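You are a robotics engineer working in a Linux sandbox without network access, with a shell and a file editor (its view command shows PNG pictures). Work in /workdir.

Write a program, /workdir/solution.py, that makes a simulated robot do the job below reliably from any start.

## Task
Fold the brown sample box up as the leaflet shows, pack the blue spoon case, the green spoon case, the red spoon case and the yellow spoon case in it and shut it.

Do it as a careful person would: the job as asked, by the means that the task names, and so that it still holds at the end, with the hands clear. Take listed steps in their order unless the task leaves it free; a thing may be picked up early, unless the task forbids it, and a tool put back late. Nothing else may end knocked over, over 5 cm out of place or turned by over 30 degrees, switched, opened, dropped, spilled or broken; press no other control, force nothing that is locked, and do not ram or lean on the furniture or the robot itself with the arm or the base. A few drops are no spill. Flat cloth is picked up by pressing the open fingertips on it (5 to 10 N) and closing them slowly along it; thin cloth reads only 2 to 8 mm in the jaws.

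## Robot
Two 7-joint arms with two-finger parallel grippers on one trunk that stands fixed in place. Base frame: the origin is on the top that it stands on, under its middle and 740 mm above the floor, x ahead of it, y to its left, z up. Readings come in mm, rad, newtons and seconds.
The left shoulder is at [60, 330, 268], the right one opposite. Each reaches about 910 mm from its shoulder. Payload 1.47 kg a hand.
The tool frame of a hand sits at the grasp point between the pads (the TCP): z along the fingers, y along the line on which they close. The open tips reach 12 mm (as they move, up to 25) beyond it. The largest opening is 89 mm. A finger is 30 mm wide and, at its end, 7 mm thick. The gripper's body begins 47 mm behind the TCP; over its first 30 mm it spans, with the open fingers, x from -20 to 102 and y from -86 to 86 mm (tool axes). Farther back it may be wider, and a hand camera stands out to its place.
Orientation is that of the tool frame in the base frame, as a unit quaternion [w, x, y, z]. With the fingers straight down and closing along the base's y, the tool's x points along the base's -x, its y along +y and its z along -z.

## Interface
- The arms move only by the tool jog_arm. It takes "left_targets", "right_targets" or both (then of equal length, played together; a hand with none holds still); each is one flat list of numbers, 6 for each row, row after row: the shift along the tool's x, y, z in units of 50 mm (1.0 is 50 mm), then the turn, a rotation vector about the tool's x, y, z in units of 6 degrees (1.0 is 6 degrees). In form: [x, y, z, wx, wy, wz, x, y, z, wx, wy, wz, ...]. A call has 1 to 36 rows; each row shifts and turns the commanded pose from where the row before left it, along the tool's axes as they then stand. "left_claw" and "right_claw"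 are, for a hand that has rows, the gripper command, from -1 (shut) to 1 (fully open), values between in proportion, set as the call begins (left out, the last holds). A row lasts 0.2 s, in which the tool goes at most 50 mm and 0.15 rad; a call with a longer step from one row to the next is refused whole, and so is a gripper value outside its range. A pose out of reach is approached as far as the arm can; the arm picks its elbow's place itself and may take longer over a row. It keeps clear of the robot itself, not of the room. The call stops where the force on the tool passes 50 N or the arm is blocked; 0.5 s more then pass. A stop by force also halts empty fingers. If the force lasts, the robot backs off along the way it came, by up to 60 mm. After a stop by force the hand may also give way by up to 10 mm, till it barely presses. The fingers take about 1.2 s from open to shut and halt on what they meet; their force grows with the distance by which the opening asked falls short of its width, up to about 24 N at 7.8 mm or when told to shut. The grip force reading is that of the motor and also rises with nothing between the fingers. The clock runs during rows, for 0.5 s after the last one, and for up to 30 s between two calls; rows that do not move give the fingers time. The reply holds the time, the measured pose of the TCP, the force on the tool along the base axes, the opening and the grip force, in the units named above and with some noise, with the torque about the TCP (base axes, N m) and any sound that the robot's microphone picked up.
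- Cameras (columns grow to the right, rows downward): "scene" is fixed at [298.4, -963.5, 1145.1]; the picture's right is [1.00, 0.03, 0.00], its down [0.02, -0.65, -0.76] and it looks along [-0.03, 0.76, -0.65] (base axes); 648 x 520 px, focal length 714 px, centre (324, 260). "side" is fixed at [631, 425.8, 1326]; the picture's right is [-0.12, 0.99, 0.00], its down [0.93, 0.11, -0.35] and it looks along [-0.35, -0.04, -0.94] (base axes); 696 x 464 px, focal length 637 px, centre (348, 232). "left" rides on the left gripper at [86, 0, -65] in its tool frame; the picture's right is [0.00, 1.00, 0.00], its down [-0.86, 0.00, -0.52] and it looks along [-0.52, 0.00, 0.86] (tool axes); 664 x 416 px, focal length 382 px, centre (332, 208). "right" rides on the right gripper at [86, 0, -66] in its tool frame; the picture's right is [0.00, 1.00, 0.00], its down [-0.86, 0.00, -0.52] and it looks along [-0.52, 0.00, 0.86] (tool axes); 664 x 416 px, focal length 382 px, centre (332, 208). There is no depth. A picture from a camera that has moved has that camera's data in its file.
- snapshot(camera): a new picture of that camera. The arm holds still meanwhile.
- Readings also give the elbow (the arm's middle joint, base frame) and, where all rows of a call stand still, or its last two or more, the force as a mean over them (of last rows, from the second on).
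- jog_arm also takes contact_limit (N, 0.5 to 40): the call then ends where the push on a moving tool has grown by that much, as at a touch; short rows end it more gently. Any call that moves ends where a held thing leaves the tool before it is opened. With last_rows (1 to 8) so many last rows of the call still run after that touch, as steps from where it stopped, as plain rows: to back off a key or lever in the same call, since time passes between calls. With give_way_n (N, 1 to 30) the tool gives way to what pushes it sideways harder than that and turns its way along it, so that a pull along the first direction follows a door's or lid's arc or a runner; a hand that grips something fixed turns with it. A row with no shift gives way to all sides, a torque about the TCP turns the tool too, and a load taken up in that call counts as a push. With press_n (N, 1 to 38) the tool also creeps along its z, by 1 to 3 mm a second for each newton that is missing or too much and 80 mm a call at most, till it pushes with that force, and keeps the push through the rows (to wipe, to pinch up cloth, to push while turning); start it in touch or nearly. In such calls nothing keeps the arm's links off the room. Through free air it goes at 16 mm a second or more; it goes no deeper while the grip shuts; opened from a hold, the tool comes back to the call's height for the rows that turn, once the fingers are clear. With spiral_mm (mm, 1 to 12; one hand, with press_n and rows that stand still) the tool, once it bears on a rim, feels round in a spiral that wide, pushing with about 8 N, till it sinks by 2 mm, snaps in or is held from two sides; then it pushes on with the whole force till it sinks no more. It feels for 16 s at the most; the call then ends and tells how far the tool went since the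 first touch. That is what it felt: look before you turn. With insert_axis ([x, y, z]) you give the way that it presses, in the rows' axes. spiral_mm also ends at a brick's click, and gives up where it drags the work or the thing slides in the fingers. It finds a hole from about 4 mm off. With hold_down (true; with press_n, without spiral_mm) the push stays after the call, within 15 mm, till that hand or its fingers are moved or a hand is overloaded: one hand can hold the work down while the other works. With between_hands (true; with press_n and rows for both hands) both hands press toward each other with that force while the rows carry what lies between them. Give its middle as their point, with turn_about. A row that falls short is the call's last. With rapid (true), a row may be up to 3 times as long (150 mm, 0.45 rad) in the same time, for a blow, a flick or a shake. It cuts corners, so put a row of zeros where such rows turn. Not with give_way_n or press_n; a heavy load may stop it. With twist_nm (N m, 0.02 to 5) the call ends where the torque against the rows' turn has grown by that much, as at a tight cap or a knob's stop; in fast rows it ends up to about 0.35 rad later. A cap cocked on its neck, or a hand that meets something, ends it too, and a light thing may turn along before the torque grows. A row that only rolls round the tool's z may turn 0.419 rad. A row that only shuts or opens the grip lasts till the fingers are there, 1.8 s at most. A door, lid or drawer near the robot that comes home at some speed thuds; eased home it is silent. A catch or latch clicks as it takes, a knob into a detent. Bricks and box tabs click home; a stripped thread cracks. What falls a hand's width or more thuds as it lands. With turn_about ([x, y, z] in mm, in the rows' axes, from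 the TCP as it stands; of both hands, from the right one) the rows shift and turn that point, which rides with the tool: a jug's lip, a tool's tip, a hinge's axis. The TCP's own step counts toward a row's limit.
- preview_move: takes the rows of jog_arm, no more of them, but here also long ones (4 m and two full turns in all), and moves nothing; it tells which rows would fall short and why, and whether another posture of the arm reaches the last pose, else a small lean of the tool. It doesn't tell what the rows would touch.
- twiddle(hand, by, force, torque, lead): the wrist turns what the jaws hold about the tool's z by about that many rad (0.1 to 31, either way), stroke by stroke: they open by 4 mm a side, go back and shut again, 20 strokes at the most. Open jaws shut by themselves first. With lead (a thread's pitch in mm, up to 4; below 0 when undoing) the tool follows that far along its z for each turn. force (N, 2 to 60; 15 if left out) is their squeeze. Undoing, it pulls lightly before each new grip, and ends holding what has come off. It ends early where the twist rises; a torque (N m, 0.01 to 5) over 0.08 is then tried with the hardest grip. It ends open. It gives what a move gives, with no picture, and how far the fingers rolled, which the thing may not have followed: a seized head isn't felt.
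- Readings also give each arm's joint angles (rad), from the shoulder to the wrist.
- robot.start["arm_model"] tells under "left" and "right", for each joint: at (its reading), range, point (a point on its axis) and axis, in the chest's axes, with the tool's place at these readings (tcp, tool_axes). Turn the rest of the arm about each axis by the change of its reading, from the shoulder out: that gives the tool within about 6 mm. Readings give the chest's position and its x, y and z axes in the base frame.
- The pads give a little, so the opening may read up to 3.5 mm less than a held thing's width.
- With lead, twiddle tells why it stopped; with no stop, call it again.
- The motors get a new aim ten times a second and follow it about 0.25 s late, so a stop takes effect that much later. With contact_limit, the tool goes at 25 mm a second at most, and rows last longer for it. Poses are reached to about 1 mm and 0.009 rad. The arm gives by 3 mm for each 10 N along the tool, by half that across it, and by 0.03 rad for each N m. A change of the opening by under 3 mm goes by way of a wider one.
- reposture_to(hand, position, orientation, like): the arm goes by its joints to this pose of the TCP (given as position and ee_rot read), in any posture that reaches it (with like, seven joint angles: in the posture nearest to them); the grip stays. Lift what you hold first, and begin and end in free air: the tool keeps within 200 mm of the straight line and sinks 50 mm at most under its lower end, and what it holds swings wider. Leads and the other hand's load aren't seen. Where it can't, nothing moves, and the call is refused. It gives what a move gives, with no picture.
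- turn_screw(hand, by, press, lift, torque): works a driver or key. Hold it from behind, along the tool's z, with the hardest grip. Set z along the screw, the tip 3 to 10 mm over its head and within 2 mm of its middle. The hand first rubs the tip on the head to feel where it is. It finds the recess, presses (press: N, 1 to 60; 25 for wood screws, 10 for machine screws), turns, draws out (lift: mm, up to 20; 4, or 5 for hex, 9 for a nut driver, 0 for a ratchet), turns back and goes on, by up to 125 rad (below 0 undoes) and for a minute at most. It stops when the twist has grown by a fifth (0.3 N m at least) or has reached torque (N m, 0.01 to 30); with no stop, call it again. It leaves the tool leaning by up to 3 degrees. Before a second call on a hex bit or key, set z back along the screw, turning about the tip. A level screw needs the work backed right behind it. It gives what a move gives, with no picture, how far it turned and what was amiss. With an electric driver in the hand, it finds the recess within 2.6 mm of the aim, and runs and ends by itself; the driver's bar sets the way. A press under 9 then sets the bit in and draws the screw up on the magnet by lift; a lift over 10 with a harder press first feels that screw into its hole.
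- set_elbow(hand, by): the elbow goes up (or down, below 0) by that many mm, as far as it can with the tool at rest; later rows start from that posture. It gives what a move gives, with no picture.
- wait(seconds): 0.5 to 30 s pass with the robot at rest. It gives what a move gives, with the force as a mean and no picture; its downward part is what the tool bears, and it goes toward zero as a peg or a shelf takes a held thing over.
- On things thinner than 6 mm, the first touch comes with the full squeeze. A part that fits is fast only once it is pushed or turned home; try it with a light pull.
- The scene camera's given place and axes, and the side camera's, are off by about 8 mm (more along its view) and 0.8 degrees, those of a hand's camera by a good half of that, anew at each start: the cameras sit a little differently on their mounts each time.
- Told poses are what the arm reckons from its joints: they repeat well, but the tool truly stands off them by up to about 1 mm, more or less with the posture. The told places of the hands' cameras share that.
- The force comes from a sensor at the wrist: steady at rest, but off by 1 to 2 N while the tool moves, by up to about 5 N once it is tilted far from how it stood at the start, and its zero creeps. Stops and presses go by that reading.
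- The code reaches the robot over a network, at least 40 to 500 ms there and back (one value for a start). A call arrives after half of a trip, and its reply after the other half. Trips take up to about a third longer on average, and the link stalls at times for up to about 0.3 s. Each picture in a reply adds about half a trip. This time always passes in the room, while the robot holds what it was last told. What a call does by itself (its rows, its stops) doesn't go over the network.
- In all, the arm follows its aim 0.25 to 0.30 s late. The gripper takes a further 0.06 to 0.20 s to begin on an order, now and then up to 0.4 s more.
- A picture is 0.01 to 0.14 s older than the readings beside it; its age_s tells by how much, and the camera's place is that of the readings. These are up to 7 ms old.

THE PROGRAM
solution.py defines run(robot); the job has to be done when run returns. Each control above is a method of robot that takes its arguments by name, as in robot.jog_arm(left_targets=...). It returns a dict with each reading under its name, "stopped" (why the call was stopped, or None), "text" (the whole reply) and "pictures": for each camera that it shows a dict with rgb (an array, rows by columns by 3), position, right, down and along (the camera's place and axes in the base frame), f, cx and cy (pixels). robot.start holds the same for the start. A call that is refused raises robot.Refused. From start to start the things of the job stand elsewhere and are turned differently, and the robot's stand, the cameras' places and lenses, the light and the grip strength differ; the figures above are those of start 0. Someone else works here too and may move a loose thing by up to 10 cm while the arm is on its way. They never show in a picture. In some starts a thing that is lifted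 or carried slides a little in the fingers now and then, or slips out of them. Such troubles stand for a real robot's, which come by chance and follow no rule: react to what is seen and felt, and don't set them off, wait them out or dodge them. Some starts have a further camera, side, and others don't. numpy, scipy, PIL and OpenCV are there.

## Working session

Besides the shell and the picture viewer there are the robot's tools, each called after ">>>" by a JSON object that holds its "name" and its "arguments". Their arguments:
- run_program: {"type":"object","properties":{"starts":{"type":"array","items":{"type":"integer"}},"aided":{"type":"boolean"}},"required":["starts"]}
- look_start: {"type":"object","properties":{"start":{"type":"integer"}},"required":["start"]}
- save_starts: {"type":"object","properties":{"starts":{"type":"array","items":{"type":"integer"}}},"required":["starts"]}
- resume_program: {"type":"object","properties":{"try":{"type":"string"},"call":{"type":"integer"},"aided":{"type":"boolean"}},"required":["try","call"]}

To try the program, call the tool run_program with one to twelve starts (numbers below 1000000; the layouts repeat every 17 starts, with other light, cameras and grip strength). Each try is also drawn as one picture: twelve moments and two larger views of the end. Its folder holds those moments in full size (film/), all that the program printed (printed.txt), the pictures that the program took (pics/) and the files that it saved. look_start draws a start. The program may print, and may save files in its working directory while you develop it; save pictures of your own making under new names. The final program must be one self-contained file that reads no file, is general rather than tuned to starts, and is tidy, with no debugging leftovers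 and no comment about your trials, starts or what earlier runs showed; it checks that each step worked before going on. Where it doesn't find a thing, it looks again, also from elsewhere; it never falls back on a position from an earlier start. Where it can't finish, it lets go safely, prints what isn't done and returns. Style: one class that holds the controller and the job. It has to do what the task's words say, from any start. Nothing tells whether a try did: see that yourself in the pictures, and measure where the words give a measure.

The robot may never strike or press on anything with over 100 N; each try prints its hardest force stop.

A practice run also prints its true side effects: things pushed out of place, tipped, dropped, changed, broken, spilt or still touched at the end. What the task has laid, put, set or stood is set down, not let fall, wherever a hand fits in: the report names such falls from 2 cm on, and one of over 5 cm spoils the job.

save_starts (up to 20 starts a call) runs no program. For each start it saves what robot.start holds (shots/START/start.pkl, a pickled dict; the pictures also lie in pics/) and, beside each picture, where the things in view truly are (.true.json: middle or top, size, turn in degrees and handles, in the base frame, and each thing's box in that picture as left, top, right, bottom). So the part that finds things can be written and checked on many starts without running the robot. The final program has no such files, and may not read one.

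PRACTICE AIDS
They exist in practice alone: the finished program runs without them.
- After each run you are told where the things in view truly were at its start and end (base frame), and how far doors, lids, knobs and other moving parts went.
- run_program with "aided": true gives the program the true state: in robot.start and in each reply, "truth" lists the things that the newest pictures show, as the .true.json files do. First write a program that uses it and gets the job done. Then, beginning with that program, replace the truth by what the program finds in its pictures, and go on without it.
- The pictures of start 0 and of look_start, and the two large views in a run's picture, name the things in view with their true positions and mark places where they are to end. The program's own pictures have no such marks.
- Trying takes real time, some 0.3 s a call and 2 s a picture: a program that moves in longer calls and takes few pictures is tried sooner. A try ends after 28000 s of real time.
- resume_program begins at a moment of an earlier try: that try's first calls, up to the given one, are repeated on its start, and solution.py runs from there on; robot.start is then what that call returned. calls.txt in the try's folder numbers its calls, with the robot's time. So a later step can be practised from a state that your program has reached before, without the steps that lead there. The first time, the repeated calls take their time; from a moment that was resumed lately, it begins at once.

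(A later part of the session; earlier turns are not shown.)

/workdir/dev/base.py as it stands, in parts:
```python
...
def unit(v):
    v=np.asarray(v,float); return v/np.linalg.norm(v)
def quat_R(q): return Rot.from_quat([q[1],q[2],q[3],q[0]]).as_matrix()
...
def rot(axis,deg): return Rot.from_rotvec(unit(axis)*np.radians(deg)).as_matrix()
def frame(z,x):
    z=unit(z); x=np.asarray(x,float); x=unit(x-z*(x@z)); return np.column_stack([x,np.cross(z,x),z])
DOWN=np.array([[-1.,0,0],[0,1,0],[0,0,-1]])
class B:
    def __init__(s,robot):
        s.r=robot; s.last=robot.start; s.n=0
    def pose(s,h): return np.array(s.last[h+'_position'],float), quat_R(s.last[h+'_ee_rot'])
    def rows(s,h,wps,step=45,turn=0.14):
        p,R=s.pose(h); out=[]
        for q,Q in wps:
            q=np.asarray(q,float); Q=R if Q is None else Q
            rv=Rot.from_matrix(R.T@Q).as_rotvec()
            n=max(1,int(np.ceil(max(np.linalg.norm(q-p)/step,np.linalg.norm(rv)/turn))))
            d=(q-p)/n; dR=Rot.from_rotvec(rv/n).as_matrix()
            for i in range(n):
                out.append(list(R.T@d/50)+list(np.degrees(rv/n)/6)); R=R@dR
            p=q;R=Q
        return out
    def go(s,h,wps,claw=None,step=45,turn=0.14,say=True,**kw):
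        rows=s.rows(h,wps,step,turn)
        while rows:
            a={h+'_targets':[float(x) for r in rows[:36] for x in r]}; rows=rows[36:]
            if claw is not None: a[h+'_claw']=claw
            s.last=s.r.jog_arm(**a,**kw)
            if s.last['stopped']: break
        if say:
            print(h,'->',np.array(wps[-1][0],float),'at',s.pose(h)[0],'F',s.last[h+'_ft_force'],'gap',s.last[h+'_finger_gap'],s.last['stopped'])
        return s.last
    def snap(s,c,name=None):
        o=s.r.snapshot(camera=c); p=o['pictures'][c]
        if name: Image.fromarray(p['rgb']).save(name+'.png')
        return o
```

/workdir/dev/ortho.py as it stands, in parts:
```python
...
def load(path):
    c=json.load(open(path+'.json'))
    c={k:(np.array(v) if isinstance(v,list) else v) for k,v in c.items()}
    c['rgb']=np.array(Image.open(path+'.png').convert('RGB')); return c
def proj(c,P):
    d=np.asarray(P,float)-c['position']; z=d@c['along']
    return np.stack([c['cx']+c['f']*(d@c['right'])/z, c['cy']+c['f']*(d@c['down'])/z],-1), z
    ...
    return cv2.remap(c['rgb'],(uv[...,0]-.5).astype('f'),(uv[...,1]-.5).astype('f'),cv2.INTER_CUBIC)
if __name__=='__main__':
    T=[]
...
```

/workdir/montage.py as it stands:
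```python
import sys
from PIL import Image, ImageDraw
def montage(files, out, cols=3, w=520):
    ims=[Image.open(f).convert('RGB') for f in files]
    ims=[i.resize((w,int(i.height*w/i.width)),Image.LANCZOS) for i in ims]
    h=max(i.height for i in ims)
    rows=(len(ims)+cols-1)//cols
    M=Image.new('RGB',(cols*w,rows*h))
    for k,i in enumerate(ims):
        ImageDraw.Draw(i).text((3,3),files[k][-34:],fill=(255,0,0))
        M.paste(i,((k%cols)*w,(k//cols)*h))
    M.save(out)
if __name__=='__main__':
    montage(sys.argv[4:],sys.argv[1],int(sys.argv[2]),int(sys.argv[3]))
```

View /workdir/v/m1.png

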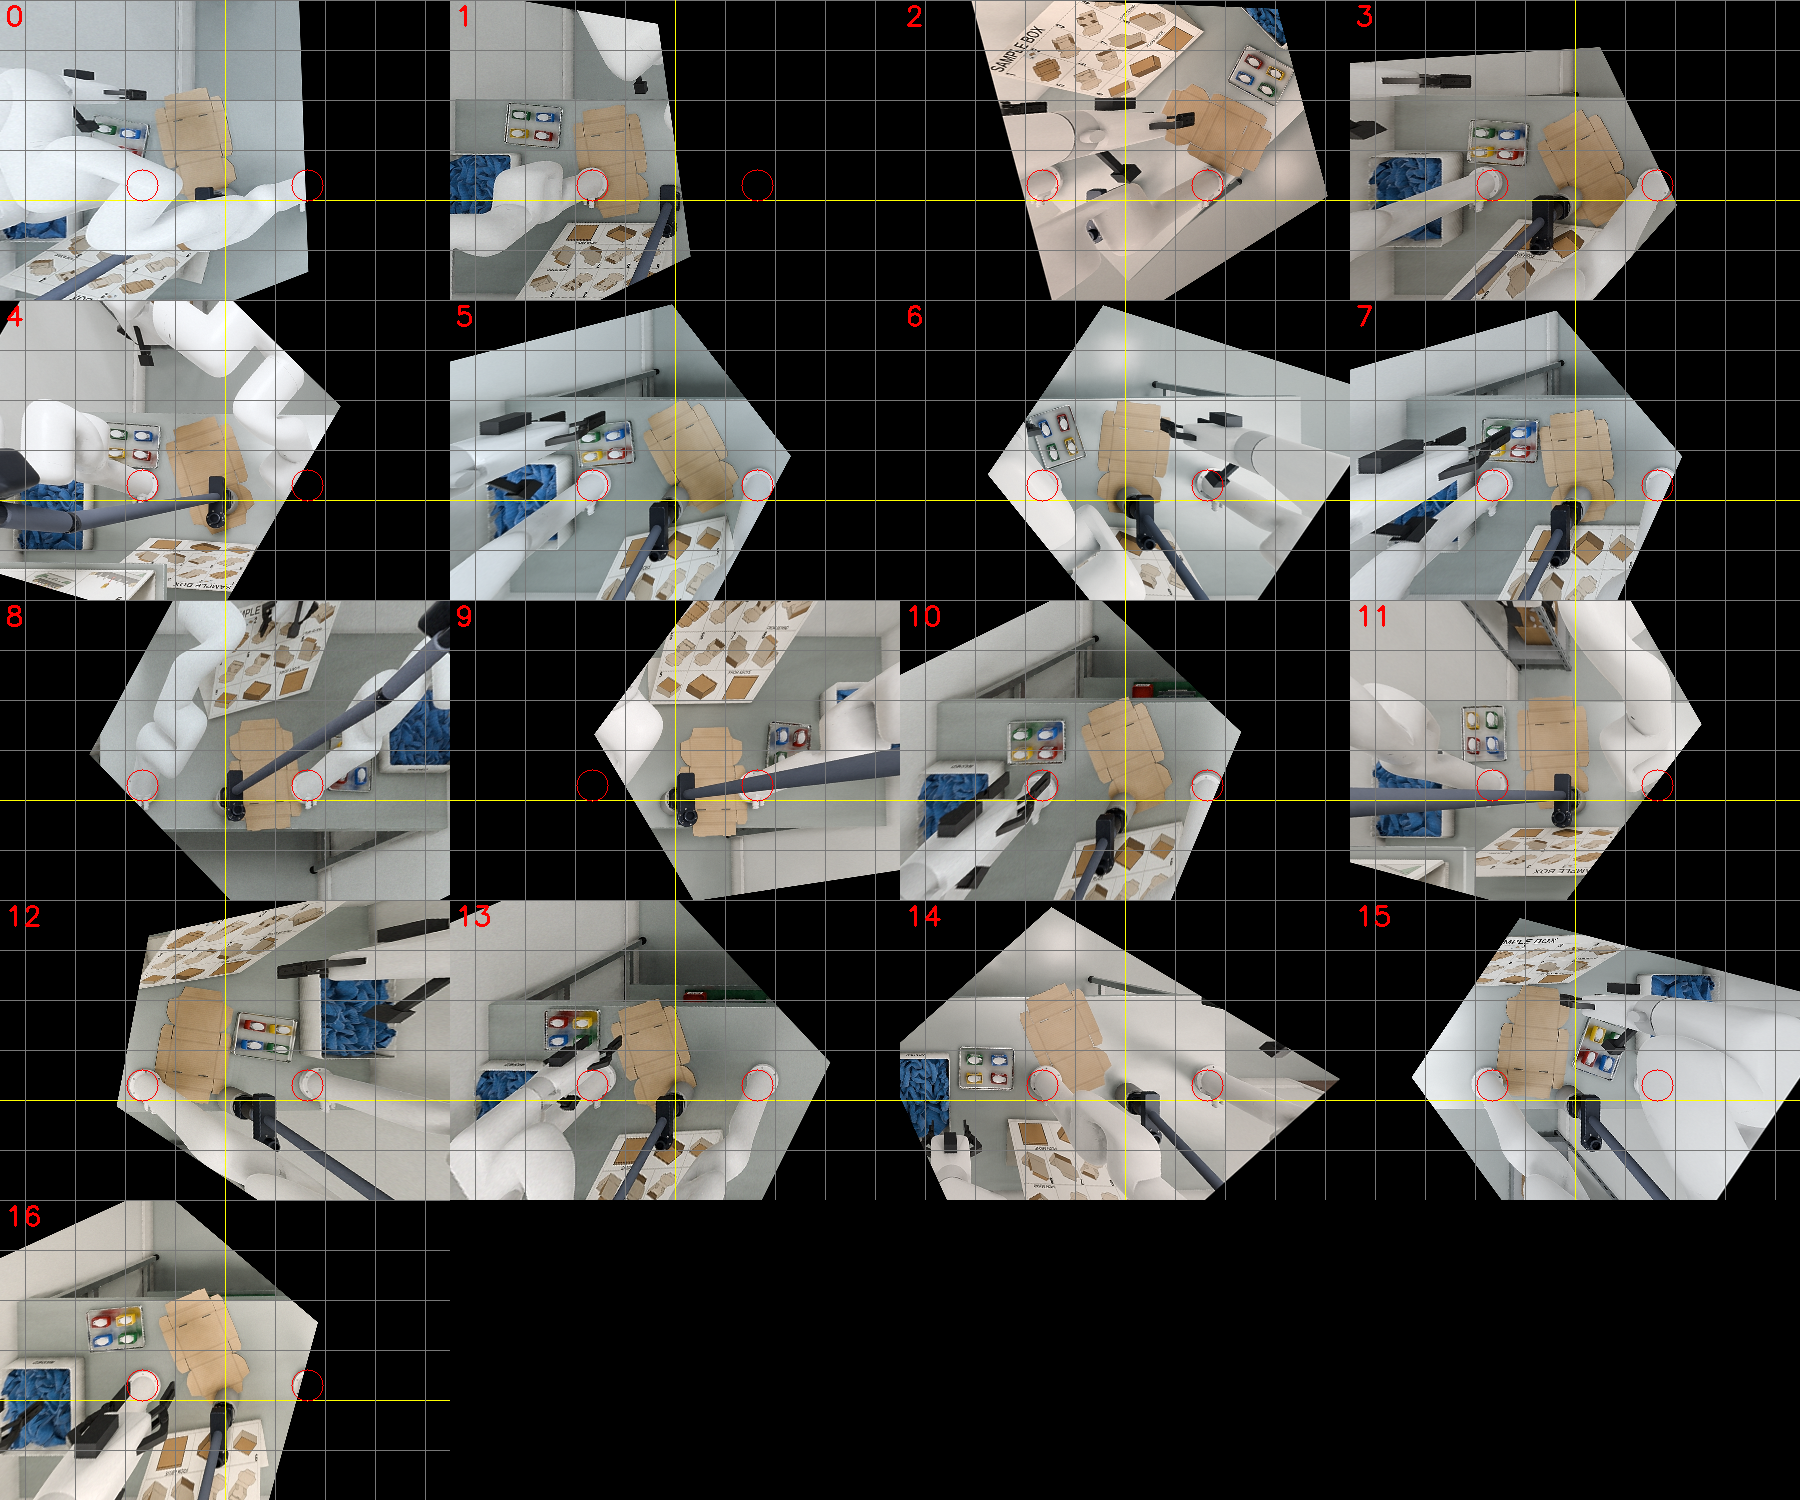

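```bash
cd /workdir; pip list 2>/dev/null | head -40; which gcc g++ cc; cat > dev/e2.py <<'EOF'
import pickle
CAM=np.array([86,0,-65.]); ALONG=unit([-0.5178,0,0.8555])
def look(cam,along,right):
    along=unit(along); right=unit(right); down=np.cross(along,right)
    A=np.column_stack([[0,1,0],np.cross(ALONG,[0,1,0]),ALONG])
    R=np.column_stack([right,down,along])@A.T
    return np.asarray(cam)-R@CAM,R
def run(robot):
    b=B(robot); log=[]
    def snap(c):
        o=b.snap(c); log.append((dict(b.last),o['pictures'][c],o['truth']))
    for cam in ([300,0,330],[190,0,330]):
        p,R=look(cam,[-0.1,0,-1],[0,1,0])
        b.go('right',[(p,R)]); snap('right')
    p,R=look([300,0,200],[0,0,-1],[0,1,0])
    b.go('right',[(p,R)]); snap('right')
    b.go('right',[([330,-60,250],DOWN)])
    p,R=look([330,190,290],[0,-1,-0.15],[1,0,0])
    b.go('left',[([330,450,300],DOWN@rot([0,0,1],90))])
    b.go('left',[(p,R)])
    for yaw in (0,90):
      b.go('right',[([330,-60,220],DOWN@rot([0,0,1],yaw))])
      for c in (1,0,-1):
        b.last=robot.jog_arm(right_targets=[0]*42,right_claw=c); print(b.last['right_finger_gap'])
        snap('left')
    pickle.dump(log,open('log.pkl','wb'))
EOF
cat dev/base.py dev/e2.py > solution.py
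```

```text
which: no gcc in (/usr/local/sbin:/usr/local/bin:/usr/sbin:/usr/bin:/sbin:/bin)
which: no g++ in (/usr/local/sbin:/usr/local/bin:/usr/sbin:/usr/bin:/sbin:/bin)
which: no cc in (/usr/local/sbin:/usr/local/bin:/usr/sbin:/usr/bin:/sbin:/bin)
```

>>> {"name": "run_program", "arguments": {"starts": [10], "aided": true}}

```text
start 10: the program ran to its end; ended at 35 s after 23 calls; force stops 0; side effects: none; picture: runs/003_start10/film.png
truly, at the start (base frame, mm): brown sample box middle [240.0, 2.0, 2.0], turned 112.0 degrees; blue spoon case middle [291.0, 291.0, 14.0], turned 94.0 degrees; brown sample box inside top [239.0, 2.0, 3.0], turned 112.0 degrees; green spoon case middle [289.0, 389.0, 14.0], turned 89.0 degrees; red spoon case middle [217.0, 289.0, 14.0], turned 87.0 degrees; yellow spoon case middle [215.0, 387.0, 14.0], turned 93.0 degrees; blue t-shirt middle [19.0, 601.0, 22.0], its own corners (two of the hem, then the upper outer ends) [[-140.0, 710.0, 40.0], [130.0, 701.0, 34.0], [176.0, 578.0, 20.0], [-119.0, 555.0, 36.0]], the middle of its top edge [54.0, 476.0, 44.0], 23% lying open; laundry basket middle [15.0, 600.0, 25.0], turned 90.0 degrees; brown sample box inner wall middle [374.0, 55.0, 2.0], turned to -0.0 degrees (shut 90.0, open 0.0); brown sample box wall top middle [349.0, 46.0, 2.0], turned to -0.0 degrees (shut 90.0, open 0.0); brown sample box left front ear middle [369.0, -70.0, 2.0], turned to -0.0 degrees (shut 90.0, open 0.0); brown sample box front wall middle [324.0, 36.0, 2.0], turned to -0.0 degrees (shut 90.0, open 0.0); brown sample box left side middle [283.0, -105.0, 2.0], turned to 0.0 degrees (shut 90.0, open 0.0); brown sample box right front ear middle [284.0, 143.0, 2.0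], turned to -0.0 degrees (shut 90.0, open 0.0); steel tray middle [253.0, 339.0, 6.0], turned 91.0 degrees; brown sample box right side middle [198.0, 109.0, 2.0], turned to 0.0 degrees (shut 90.0, open 0.0)
truly, at the end (base frame, mm): brown sample box middle [240.0, 2.0, 2.0], turned 112.0 degrees; blue spoon case middle [291.0, 291.0, 14.0], turned 94.0 degrees; brown sample box inside top [239.0, 2.0, 3.0], turned 112.0 degrees; green spoon case middle [289.0, 389.0, 14.0], turned 89.0 degrees; red spoon case middle [217.0, 289.0, 14.0], turned 87.0 degrees; yellow spoon case middle [215.0, 387.0, 14.0], turned 93.0 degrees; brown sample box left front ear middle [369.0, -70.0, 2.0], turned to -0.0 degrees (shut 90.0, open 0.0); brown sample box left side middle [283.0, -105.0, 2.0], turned to 0.0 degrees (shut 90.0, open 0.0); brown sample box front wall middle [324.0, 36.0, 2.0], turned to -0.0 degrees (shut 90.0, open 0.0); brown sample box wall top middle [349.0, 46.0, 2.0], turned to -0.0 degrees (shut 90.0, open 0.0); brown sample box inner wall middle [374.0, 55.0, 2.0], turned to -0.0 degrees (shut 90.0, open 0.0); brown sample box left back ear middle [200.0, -138.0, 2.0], turned to 0.0 degrees (shut 90.0, open 0.0); brown sample box back wall middle [157.0, -31.0, 2.0], turned to -0.0 degrees (shut 90.0, open 0.0); brown sample box right front ear middle [284.0, 143.0, 2.0], turned to -0.0 degrees (shut 90.0, open 0.0); brown sample box right side middle [198.0, 109.0, 2.0], turned to 0.0 degrees (shut 90.0, open 0.0); brown sample box left lid wing middle [113.0, -161.0, 2.0], turned to 0.0 degrees (shut 90.0, open 0.0)
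truly, parts that move: brown sample box inner wall turns from 90 (shut) to 0 (open) degrees: -0 at the start, -0 to -0 on the way, -0 at the end; brown sample box wall top turns from 90 (shut) to 0 (open) degrees: -0 at the start, -0 to -0 on the way, -0 at the end; brown sample box left front ear turns from 90 (shut) to 0 (open) degrees: -0 at the start, -0 to -0 on the way, -0 at the end; brown sample box front wall turns from 90 (shut) to 0 (open) degrees: -0 at the start, -0 to -0 on the way, -0 at the end; brown sample box left side turns from 90 (shut) to 0 (open) degrees: 0 at the start, 0 to 0 on the way, 0 at the end; brown sample box right front ear turns from 90 (shut) to 0 (open) degrees: -0 at the start, -0 to -0 on the way, -0 at the end; brown sample box right side turns from 90 (shut) to 0 (open) degrees: 0 at the start, 0 to 0 on the way, 0 at the end; brown sample box back wall turns from 90 (shut) to 0 (open) degrees: -0 at the start, -0 to -0 on the way, -0 at the end
right -> [329.8   0.  226.4] at [329.1  -0.7 227.4] F [-0.1, 0.9, 0.2] gap 88.8 None
right -> [219.8   0.  226.4] at [219.8   0.3 226.1] F [-0.1, 1.2, 0.5] gap 88.8 None
right -> [339.9   0.   99.9] at [339.8   0.3  98.4] F [0.6, 0.9, 0.5] gap 88.8 None
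right -> [330. -60. 250.] at [328.7 -60.9 250. ] F [0.3, 0.0, -0.2] gap 88.8 None
left -> [330. 450. 300.] at [330.  449.5 299.9] F [-0.1, 0.3, 0.2] gap 88.8 None
left -> [330.   85.  314.6] at [329.3  85.4 313.9] F [-0.6, 1.2, -1.7] gap 88.8 None
right -> [330. -60. 220.] at [329.8 -60.2 220.2] F [0.3, -0.1, 0.3] gap 88.8 None
88.8
44.4
0.0
right -> [330. -60. 220.] at [330.  -59.9 220.4] F [0.2, 0.0, -0.1] gap 0.0 None
88.8
44.8
0.0
```

```bash
cd /workdir; ls runs/003_start10 runs/003_start10/pics | tr '\n' ' '; python3 montage.py v/m1.png 3 664 $(ls runs/003_start10/pics/*.png | grep -v 000_)
```

```text
runs/003_start10: calls.txt film film.png log.pkl pics printed.txt solution.py  runs/003_start10/pics: 000_left.json 000_left.png 000_right.json 000_right.png 000_scene.json 000_scene.png 000_side.json 000_side.png 002_right.json 002_right.png 004_right.json 004_right.png 007_right.json 007_right.png 014_left.json 014_left.png 017_left.json 017_left.png 019_left.json 019_left.png 023_left.json 023_left.png 026_left.json 026_left.png 028_left.json 028_left.png 
```

View /workdir/v/m1.png

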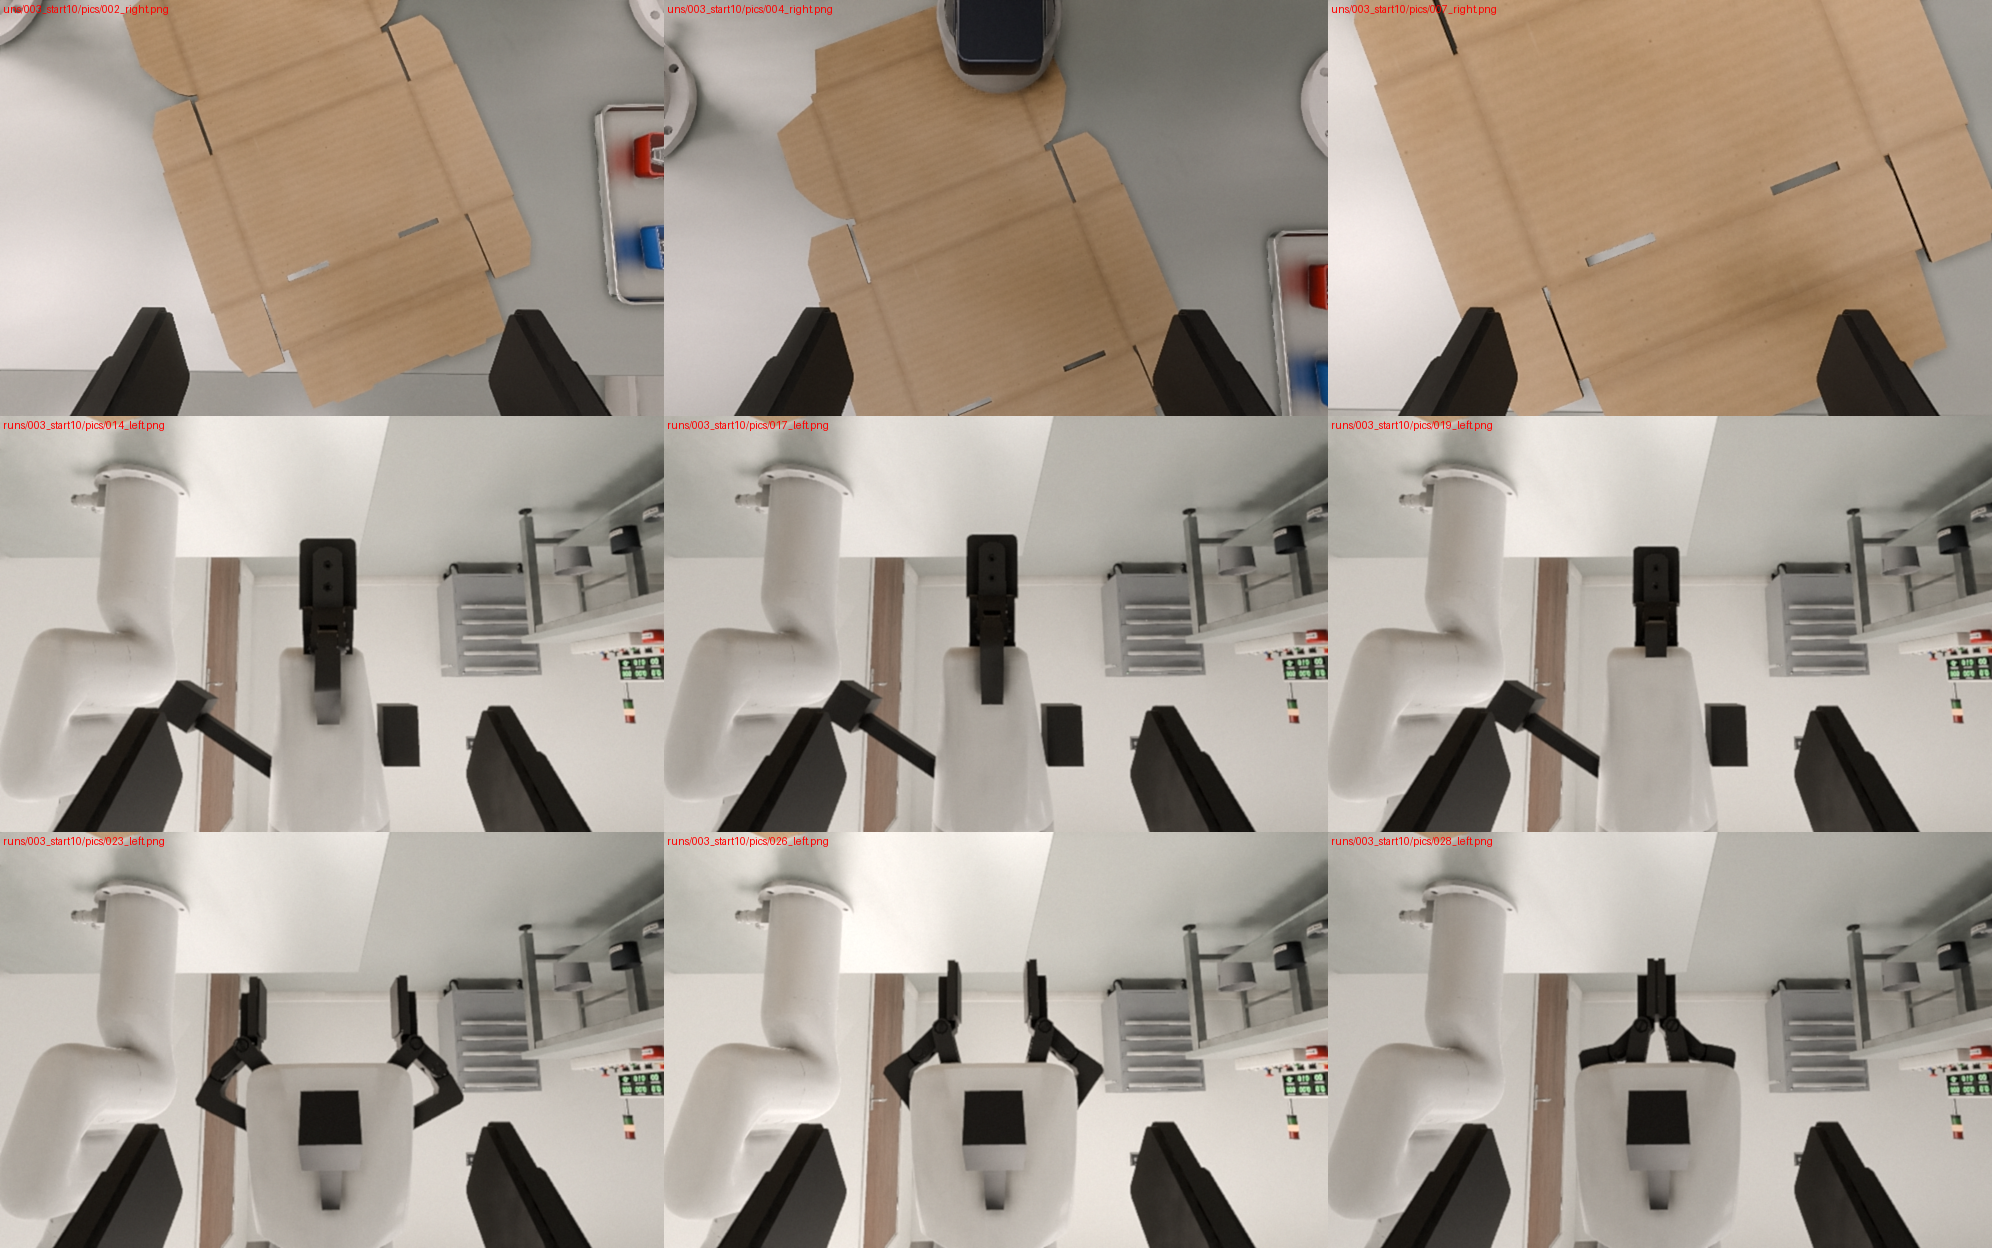

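```bash
cd /workdir; cat > dev/t1.py <<'EOF'
import sys; sys.path.insert(0,'dev')
from base import *; from ortho import *
log=pickle.load(open('runs/003_start10/log.pkl','rb'))
def plane(c,O,A,Bv,a0,a1,b0,b1,res,grid=10):
    a,b=np.meshgrid(np.arange(a0,a1,res),np.arange(b1,b0,-res))
    uv,d=proj(c,O+a[...,None]*A+b[...,None]*Bv)
    o=cv2.remap(c['rgb'],(uv[...,0]-.5).astype('f'),(uv[...,1]-.5).astype('f'),cv2.INTER_CUBIC)
    g=o.copy()
    for x in range(int(np.ceil(a0/grid))*grid,int(a1),grid):
        cv2.line(g,(int((x-a0)/res),0),(int((x-a0)/res),o.shape[0]),(255,0,0) if x%(5*grid)==0 else (0,160,255),1)
    for y in range(int(np.ceil(b0/grid))*grid,int(b1),grid):
        cv2.line(g,(0,int((b1-y)/res)),(o.shape[1],int((b1-y)/res)),(255,0,0) if y%(5*grid)==0 else (0,160,255),1)
    o=cv2.addWeighted(o,.7,g,.3,0)
    for x in range(int(np.ceil(a0/grid/5))*grid*5,int(a1),grid*5): cv2.putText(o,str(x),(int((x-a0)/res),12),0,.45,(255,0,0),1)
    for y in range(int(np.ceil(b0/grid/5))*grid*5,int(b1),grid*5): cv2.putText(o,str(y),(0,int((b1-y)/res)),0,.45,(255,0,0),1)
    return o
if __name__=='__main__':
    T=[]
    for i in (5,6,7,8):
        st,c,_=log[i]; p=np.array(st['right_position']); R=quat_R(st['right_ee_rot'])
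        c['rgb']=(255*(c['rgb']/255.)**0.55).astype('u1')
        if i==5: T.append(plane(c,p,R[:,0],R[:,2],-70,110,-150,35,.3))
        else:
            s=np.sign((c['position']-p)@R[:,0])
            T.append(plane(c,p+s*R[:,0]*12,R[:,1],R[:,2],-20,95,-150,35,.3))
    Image.fromarray(np.hstack(T)).save('v/m1.png')
    t=np.radians(22); U=np.array([np.cos(t),np.sin(t),0]); V=np.array([-np.sin(t),np.cos(t),0])
    O=np.array([240,2,3.])
    a=plane(log[1][1],O,U,V,-290,-50,-150,150,.3); b=plane(log[0][1],O,U,V,-130,190,-150,150,.3)
    Image.fromarray(np.hstack([a,b])).save('v/m2.png')
EOF
python3 dev/t1.py
```

```text
(no output)
```

View /workdir/v/m1.png

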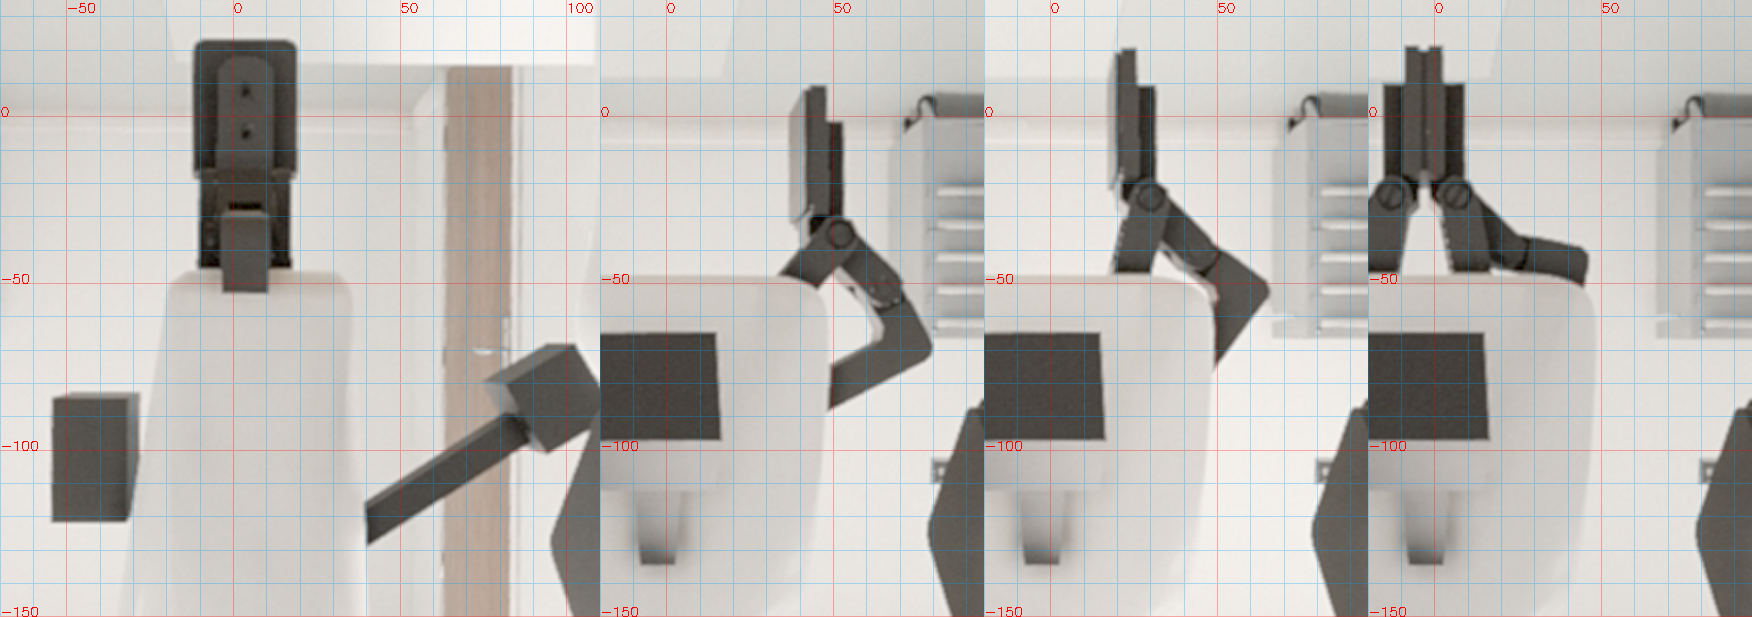

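View /workdir/v/m2.png

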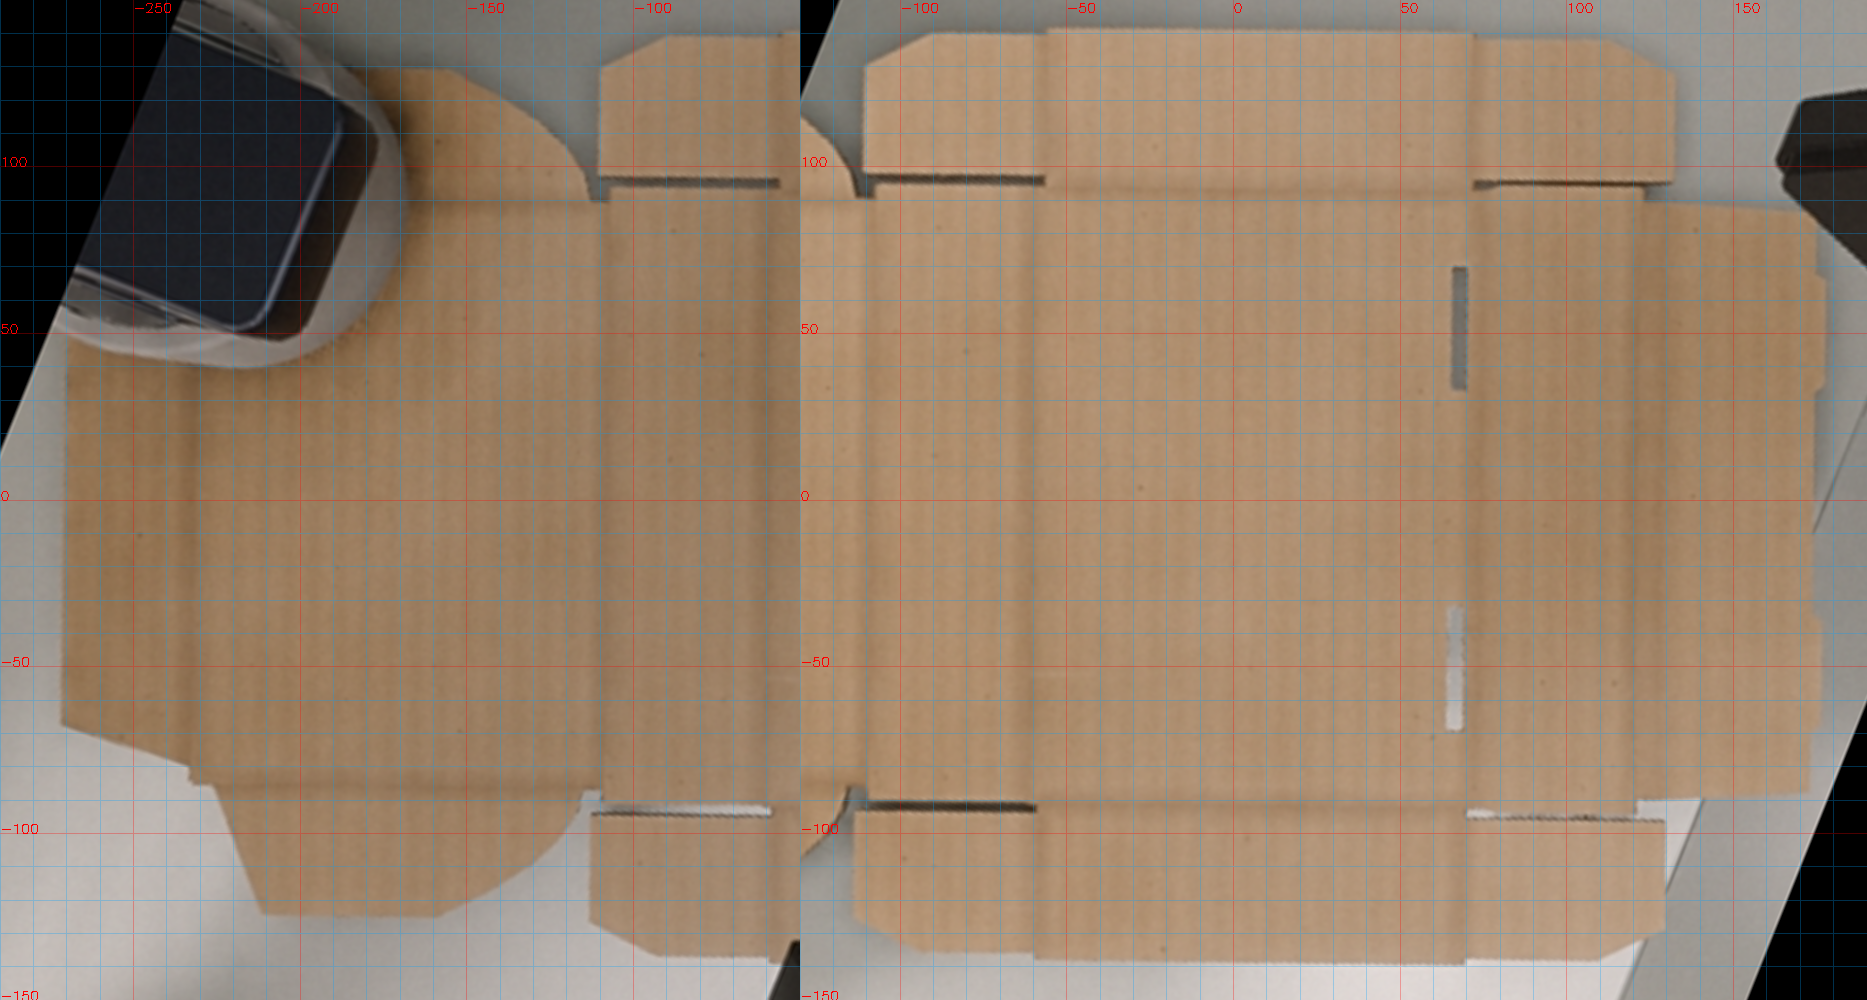

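```bash
cd /workdir; cat >> dev/base.py <<'EOF'
SH={'left front ear':'LFE','right front ear':'RFE','left back ear':'LBE','right back ear':'RBE','left side':'LS','right side':'RS','front wall':'FW','wall top':'WT','inner wall':'IW','back wall':'BW','lid':'LID','lid flap':'FL','left lid wing':'LW','right lid wing':'RW'}
def truth(b,cams=('scene',),tag=''):
    T={}
    for c in cams:
        o=b.r.snapshot(camera=c)
        for t in o['truth']: T[t['name']]=t
    bx=T.get('brown sample box')
    s=' '.join(f"{SH[n[17:]]}={t['now']:.0f}" for n,t in T.items() if 'now' in t and n[17:] in SH and abs(t['now'])>0.5)
    if bx:
        a=np.radians(bx['yaw']-90); b.O=np.array([bx['centre'][0],bx['centre'][1],0.]); b.Rb=rot([0,0,1],bx['yaw']-90)
        print('  T',tag,bx['centre'],bx['yaw'],'tilt',bx['tilt'],s)
    b.T=T
    return T
def tipz(gap): return 12+13*(1-(gap/89.)**2.5) if gap>0 else 25
EOF
cat > dev/e3.py <<'EOF'
def run(robot):
    b=B(robot); truth(b)
    W=lambda u,v,z: b.O+b.Rb@[u,v,0]+[0,0,z]
    h='right'
    R=DOWN@rot([0,0,1],0)
    b.go(h,[(W(0,0,60),R)],claw=-1)
    b.go(h,[(W(0,0,10),R)],contact_limit=2,step=2)
    p,_=b.pose(h)
    for i in range(2):
        b.last=robot.jog_arm(right_targets=[0]*18); print(b.pose(h)[0],b.last['right_ft_force'])
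    for i in range(3):
        b.last=robot.jog_arm(right_targets=[0,0,1/50,0,0,0]+[0]*18); print(b.pose(h)[0],b.last['right_ft_force'])
    b.last=robot.jog_arm(right_targets=[0]*18); print(b.pose(h)[0],b.last['right_ft_force'])
    b.last=robot.jog_arm(right_targets=[0]*18,press_n=6); print(b.pose(h)[0],b.last['right_ft_force'],b.last['stopped'])
    p,_=b.pose(h)
    for d in ([20,0,0],[0,-20,0],[-40,0,0],[0,40,0]):
        p=p+d
        b.go(h,[(p,R)],step=5,press_n=6); truth(b)
    b.go(h,[(p,rot([0,0,1],-20)@R)],turn=0.05,press_n=6); truth(b); print(b.last['right_torque'])
    print(b.last['text'][-300:])
EOF
cat dev/base.py dev/e3.py > solution.py
```

```text
(no output)
```

>>> {"name": "run_program", "arguments": {"starts": [10], "aided": true}}

```text
start 10: the program ran to its end; ended at 29 s after 20 calls; force stops 0; side effects: sample box is still touched; picture: runs/004_start10/film.png
truly, at the start (base frame, mm): brown sample box middle [240.0, 2.0, 2.0], turned 112.0 degrees; blue spoon case middle [291.0, 291.0, 14.0], turned 94.0 degrees; brown sample box inside top [239.0, 2.0, 3.0], turned 112.0 degrees; green spoon case middle [289.0, 389.0, 14.0], turned 89.0 degrees; red spoon case middle [217.0, 289.0, 14.0], turned 87.0 degrees; yellow spoon case middle [215.0, 387.0, 14.0], turned 93.0 degrees; blue t-shirt middle [19.0, 601.0, 22.0], its own corners (two of the hem, then the upper outer ends) [[-140.0, 710.0, 40.0], [130.0, 701.0, 34.0], [176.0, 578.0, 20.0], [-119.0, 555.0, 36.0]], the middle of its top edge [54.0, 476.0, 44.0], 23% lying open; laundry basket middle [15.0, 600.0, 25.0], turned 90.0 degrees; brown sample box inner wall middle [374.0, 55.0, 2.0], turned to -0.0 degrees (shut 90.0, open 0.0); brown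 sample box wall top middle [349.0, 46.0, 2.0], turned to -0.0 degrees (shut 90.0, open 0.0); brown sample box left front ear middle [369.0, -70.0, 2.0], turned to -0.0 degrees (shut 90.0, open 0.0); brown sample box front wall middle [324.0, 36.0, 2.0], turned to -0.0 degrees (shut 90.0, open 0.0); brown sample box left side middle [283.0, -105.0, 2.0], turned to 0.0 degrees (shut 90.0, open 0.0); brown sample box right front ear middle [284.0, 143.0, 2.0], turned to -0.0 degrees (shut 90.0, open 0.0); steel tray middle [253.0, 339.0, 6.0], turned 91.0 degrees; brown sample box right side middle [198.0, 109.0, 2.0], turned to 0.0 degrees (shut 90.0, open 0.0)
truly, at the end (base frame, mm): brown sample box middle [228.0, 21.0, 2.0], turned 112.0 degrees; blue spoon case middle [291.0, 291.0, 14.0], turned 94.0 degrees; brown sample box inside top [226.0, 21.0, 3.0], turned 112.0 degrees; green spoon case middle [289.0, 389.0, 14.0], turned 89.0 degrees; red spoon case middle [217.0, 289.0, 14.0], turned 87.0 degrees; yellow spoon case middle [215.0, 387.0, 14.0], turned 93.0 degrees; brown sample box back wall middle [144.0, -12.0, 2.0], turned to 0.0 degrees (shut 90.0, open 0.0); brown sample box front wall middle [312.0, 55.0, 2.0], turned to 0.0 degrees (shut 90.0, open 0.0); brown sample box right side middle [185.0, 128.0, 2.0], turned to 0.1 degrees (shut 90.0, open 0.0); brown sample box left side middle [271.0, -86.0, 2.0], turned to 0.1 degrees (shut 90.0, open 0.0); brown sample box wall top middle [337.0, 65.0, 2.0], turned to -0.0 degrees (shut 90.0, open 0.0); brown sample box right back ear middle [102.0, 95.0, 2.0], turned to 0.1 degrees (shut 90.0, open 0.0); brown sample box left back ear middle [187.0, -119.0, 2.0], turned to 0.1 degrees (shut 90.0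, open 0.0); brown sample box right front ear middle [271.0, 162.0, 2.0], turned to 0.0 degrees (shut 90.0, open 0.0); brown sample box inner wall middle [361.0, 75.0, 2.0], turned to -0.0 degrees (shut 90.0, open 0.0); brown sample box left front ear middle [356.0, -51.0, 2.0], turned to 0.0 degrees (shut 90.0, open 0.0)
truly, parts that move: brown sample box inner wall turns from 90 (shut) to 0 (open) degrees: -0 at the start, -0 to -0 on the way, -0 at the end; brown sample box wall top turns from 90 (shut) to 0 (open) degrees: -0 at the start, -0 to -0 on the way, -0 at the end; brown sample box left front ear turns from 90 (shut) to 0 (open) degrees: -0 at the start, -0 to -0 on the way, 0 at the end; brown sample box front wall turns from 90 (shut) to 0 (open) degrees: -0 at the start, -0 to -0 on the way, 0 at the end; brown sample box left side turns from 90 (shut) to 0 (open) degrees: 0 at the start, 0 to 0.1 on the way, 0.1 at the end; brown sample box right front ear turns from 90 (shut) to 0 (open) degrees: -0 at the start, -0 to -0 on the way, 0 at the end; brown sample box right side turns from 90 (shut) to 0 (open) degrees: 0 at the start, 0 to 0.1 on the way, 0.1 at the end; brown sample box back wall turns from 90 (shut) to 0 (open) degrees: -0 at the start, -0 to -0 on the way, 0 at the end
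  T  [240.0, 2.0, 2.0] 112.0 tilt 0 
right -> [240.   2.  60.] at [238.9   1.4  59.4] F [0.1, -0.1, -0.1] gap 0.0 None
right -> [240.   2.  10.] at [239.3   2.2  27.3] F [0.3, -0.3, 0.8] gap 0.0 stopped in row 18 (right hand): the force on the tool changed by as much as was asked; the commanded pose now lies on the row's line, as far along as the tool got
[239.3   2.2  27.3] [0.2, -0.2, 0.5]
[239.3   2.2  27.3] [0.3, -0.1, 0.4]
[239.6   1.9  27.3] [1.1, 0.7, 2.7]
[239.6   1.9  27.2] [-0.4, -1.2, 6.4]
[239.6   1.9  27.1] [-1.0, -2.4, 9.2]
[239.6   1.9  27.1] [-1.1, -2.4, 9.2]
[239.6   1.9  27.2] [-0.5, -1.1, 6.5] None
right -> [259.6   1.9  27.2] at [259.    2.2  27.3] F [-2.9, -0.7, 7.2] gap 0.0 None
  T  [252.0, 4.0, 2.0] 112.0 tilt 0 
right -> [259.6 -18.1  27.2] at [260.7 -17.2  27.3] F [-1.8, 2.6, 7.0] gap 0.0 None
  T  [254.0, -7.0, 2.0] 111.0 tilt 0 
right -> [219.6 -18.1  27.2] at [219.9 -19.7  27.2] F [2.8, -0.3, 6.3] gap 0.0 None
  T  [228.0, -6.0, 2.0] 111.0 tilt 0 
right -> [219.6  21.9  27.2] at [218.5  21.4  26.9] F [-0.1, -3.7, 9.1] gap 0.0 None
  T  [228.0, 21.0, 2.0] 112.0 tilt 0 
right -> [219.6  21.9  27.2] at [219.3  24.2  27.2] F [-1.3, 0.5, 6.0] gap 0.0 None
  T  [228.0, 21.0, 2.0] 112.0 tilt 0 
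[0.07, 0.01, 0.0]
p: 0.0
right_grip_force: 22.0
right_joint angles: [0.757, 0.157, 0.37, 2.555, -0.126, 0.435, -1.557]
right_elbow: [115.1, -251.0, 550.0]
right joints allow a turn about the tool's z of: [4.712, -2.269]
chest position: [-0.0, 0.1, 268.0]
chest axes: [[1.0, 0.0, 0.0], [0.0, 1.0, 0.0], [0.0, 0.0, 1.0]]
```

```bash
cd /workdir; python3 - <<'EOF'
s=open('dev/base.py').read()
a=s.index('class B:'); e=s.index('SH={')
new='''class B:
    def __init__(s,robot):
        s.r=robot; s.last=robot.start; s.cmd={h:s.pose(h) for h in ('left','right')}
    def pose(s,h): return np.array(s.last[h+'_position'],float), quat_R(s.last[h+'_ee_rot'])
    def F(s,h): return np.array(s.last[h+'_ft_force'])
    def W(s,u,v,z): return s.O+s.Rb@[u,v,0]+[0,0,z]
    def tip(s,pt,z,x,L=24.3,dy=0,dx=0):
        R=s.Rb@frame(z,x); return s.W(*pt)-R@[dx,dy,L],R
    def rows(s,h,wps,step=45,turn=0.14):
        p,R=s.cmd[h]; out=[]
        for q,Q in wps:
            q=np.asarray(q,float); Q=R if Q is None else Q
            rv=Rot.from_matrix(R.T@Q).as_rotvec()
            n=max(1,int(np.ceil(max(np.linalg.norm(q-p)/step,np.linalg.norm(rv)/turn))))
            d=(q-p)/n; dR=Rot.from_rotvec(rv/n).as_matrix()
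            for i in range(n):
                out.append(list(R.T@d/50)+list(np.degrees(rv/n)/6)); R=R@dR
            p=q;R=Q
        return out,(p,R)
    def go(s,h,wps,claw=None,step=45,turn=0.14,say=True,still=0,**kw):
        rows,end=s.rows(h,wps,step,turn); rows+=[[0]*6]*still
        while rows:
            a={h+'_targets':[float(x) for r in rows[:36] for x in r]}; rows=rows[36:]
            if claw is not None: a[h+'_claw']=claw
            s.last=s.r.jog_arm(**a,**kw)
            if s.last['stopped']: break
        s.cmd[h]=end
        if s.last['stopped'] or 'press_n' in kw or 'give_way_n' in kw: s.cmd[h]=s.pose(h)
        err=s.pose(h)[0]-end[0]
        if say or s.last['stopped']:
            print(h[0],s.Rb.T@(s.pose(h)[0]-s.O),'err',s.Rb.T@err,'F',s.Rb.T@s.F(h),'gap',s.last[h+'_finger_gap'],(s.last['stopped'] or '')[:90])
        return s.last
    def rel(s,h,d,**kw):
        return s.go(h,[(s.cmd[h][0]+s.Rb@np.array(d,float),s.cmd[h][1])],**kw)
    def claw(s,h,c,n=6): return s.go(h,[s.cmd[h]],claw=c,still=n)
    def snap(s,c,name=None):
        o=s.r.snapshot(camera=c); p=o['pictures'][c]
        if name: Image.fromarray(p['rgb']).save(name+'.png')
        return o
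def sd(a): return np.sin(np.radians(a))
def cd(a): return np.cos(np.radians(a))
'''
open('dev/base.py','w').write(s[:a]+new+s[e:])
EOF
cat > dev/e4.py <<'EOF'
def run(robot):
    b=B(robot); truth(b)
    L,Rt='left','right'
    b.go(Rt,[b.tip((0,-200,200),[0,0,-1],[-1,0,0])],claw=-1)
    z=[0,-sd(25),-cd(25)]
    b.go(L,[b.tip((0,250,250),z,[-1,0,0]),b.tip((0,70,100),z,[-1,0,0]),b.tip((0,70,12),z,[-1,0,0])],claw=-1)
    b.rel(L,[0,0,-20],contact_limit=2,step=2)
    b.rel(L,[0,0,-4],still=3)
    D=[0,0,-1];X=[-1,0,0]
    b.go(Rt,[b.tip((0,-155,8),D,X)])
    b.rel(Rt,[0,0,-15],contact_limit=2,step=1.5)
    b.rel(Rt,[0,0,0.6],still=2)
    b.rel(Rt,[0,20,0],contact_limit=2,step=1)
    b.rel(Rt,[0,0.5,0],still=3)
    prev=np.zeros(3)
    for a in (5,10,20,30,45,60,75,90):
        q=np.array([0,47*(1-cd(a)),47*sd(a)*min(1,1.25-a/100)]); b.rel(Rt,q-prev,step=2,still=3); prev=q
        if a in (10,30,60,90): truth(b)
    for over in (0,12,22,30):
        b.rel(Rt,[0,over,0],step=3,still=3); truth(b,tag='held')
        b.rel(Rt,[0,-over-40,0],step=5,still=3); truth(b,tag='free')
        b.rel(Rt,[0,40,0],step=5,still=3)
    b.rel(Rt,[0,-40,0],step=5,still=3)
    robot.wait(seconds=30); truth(b,tag='30s')
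    robot.wait(seconds=30); truth(b,tag='60s')
EOF
cat dev/base.py dev/e4.py > solution.py
```

```text
(no output)
```

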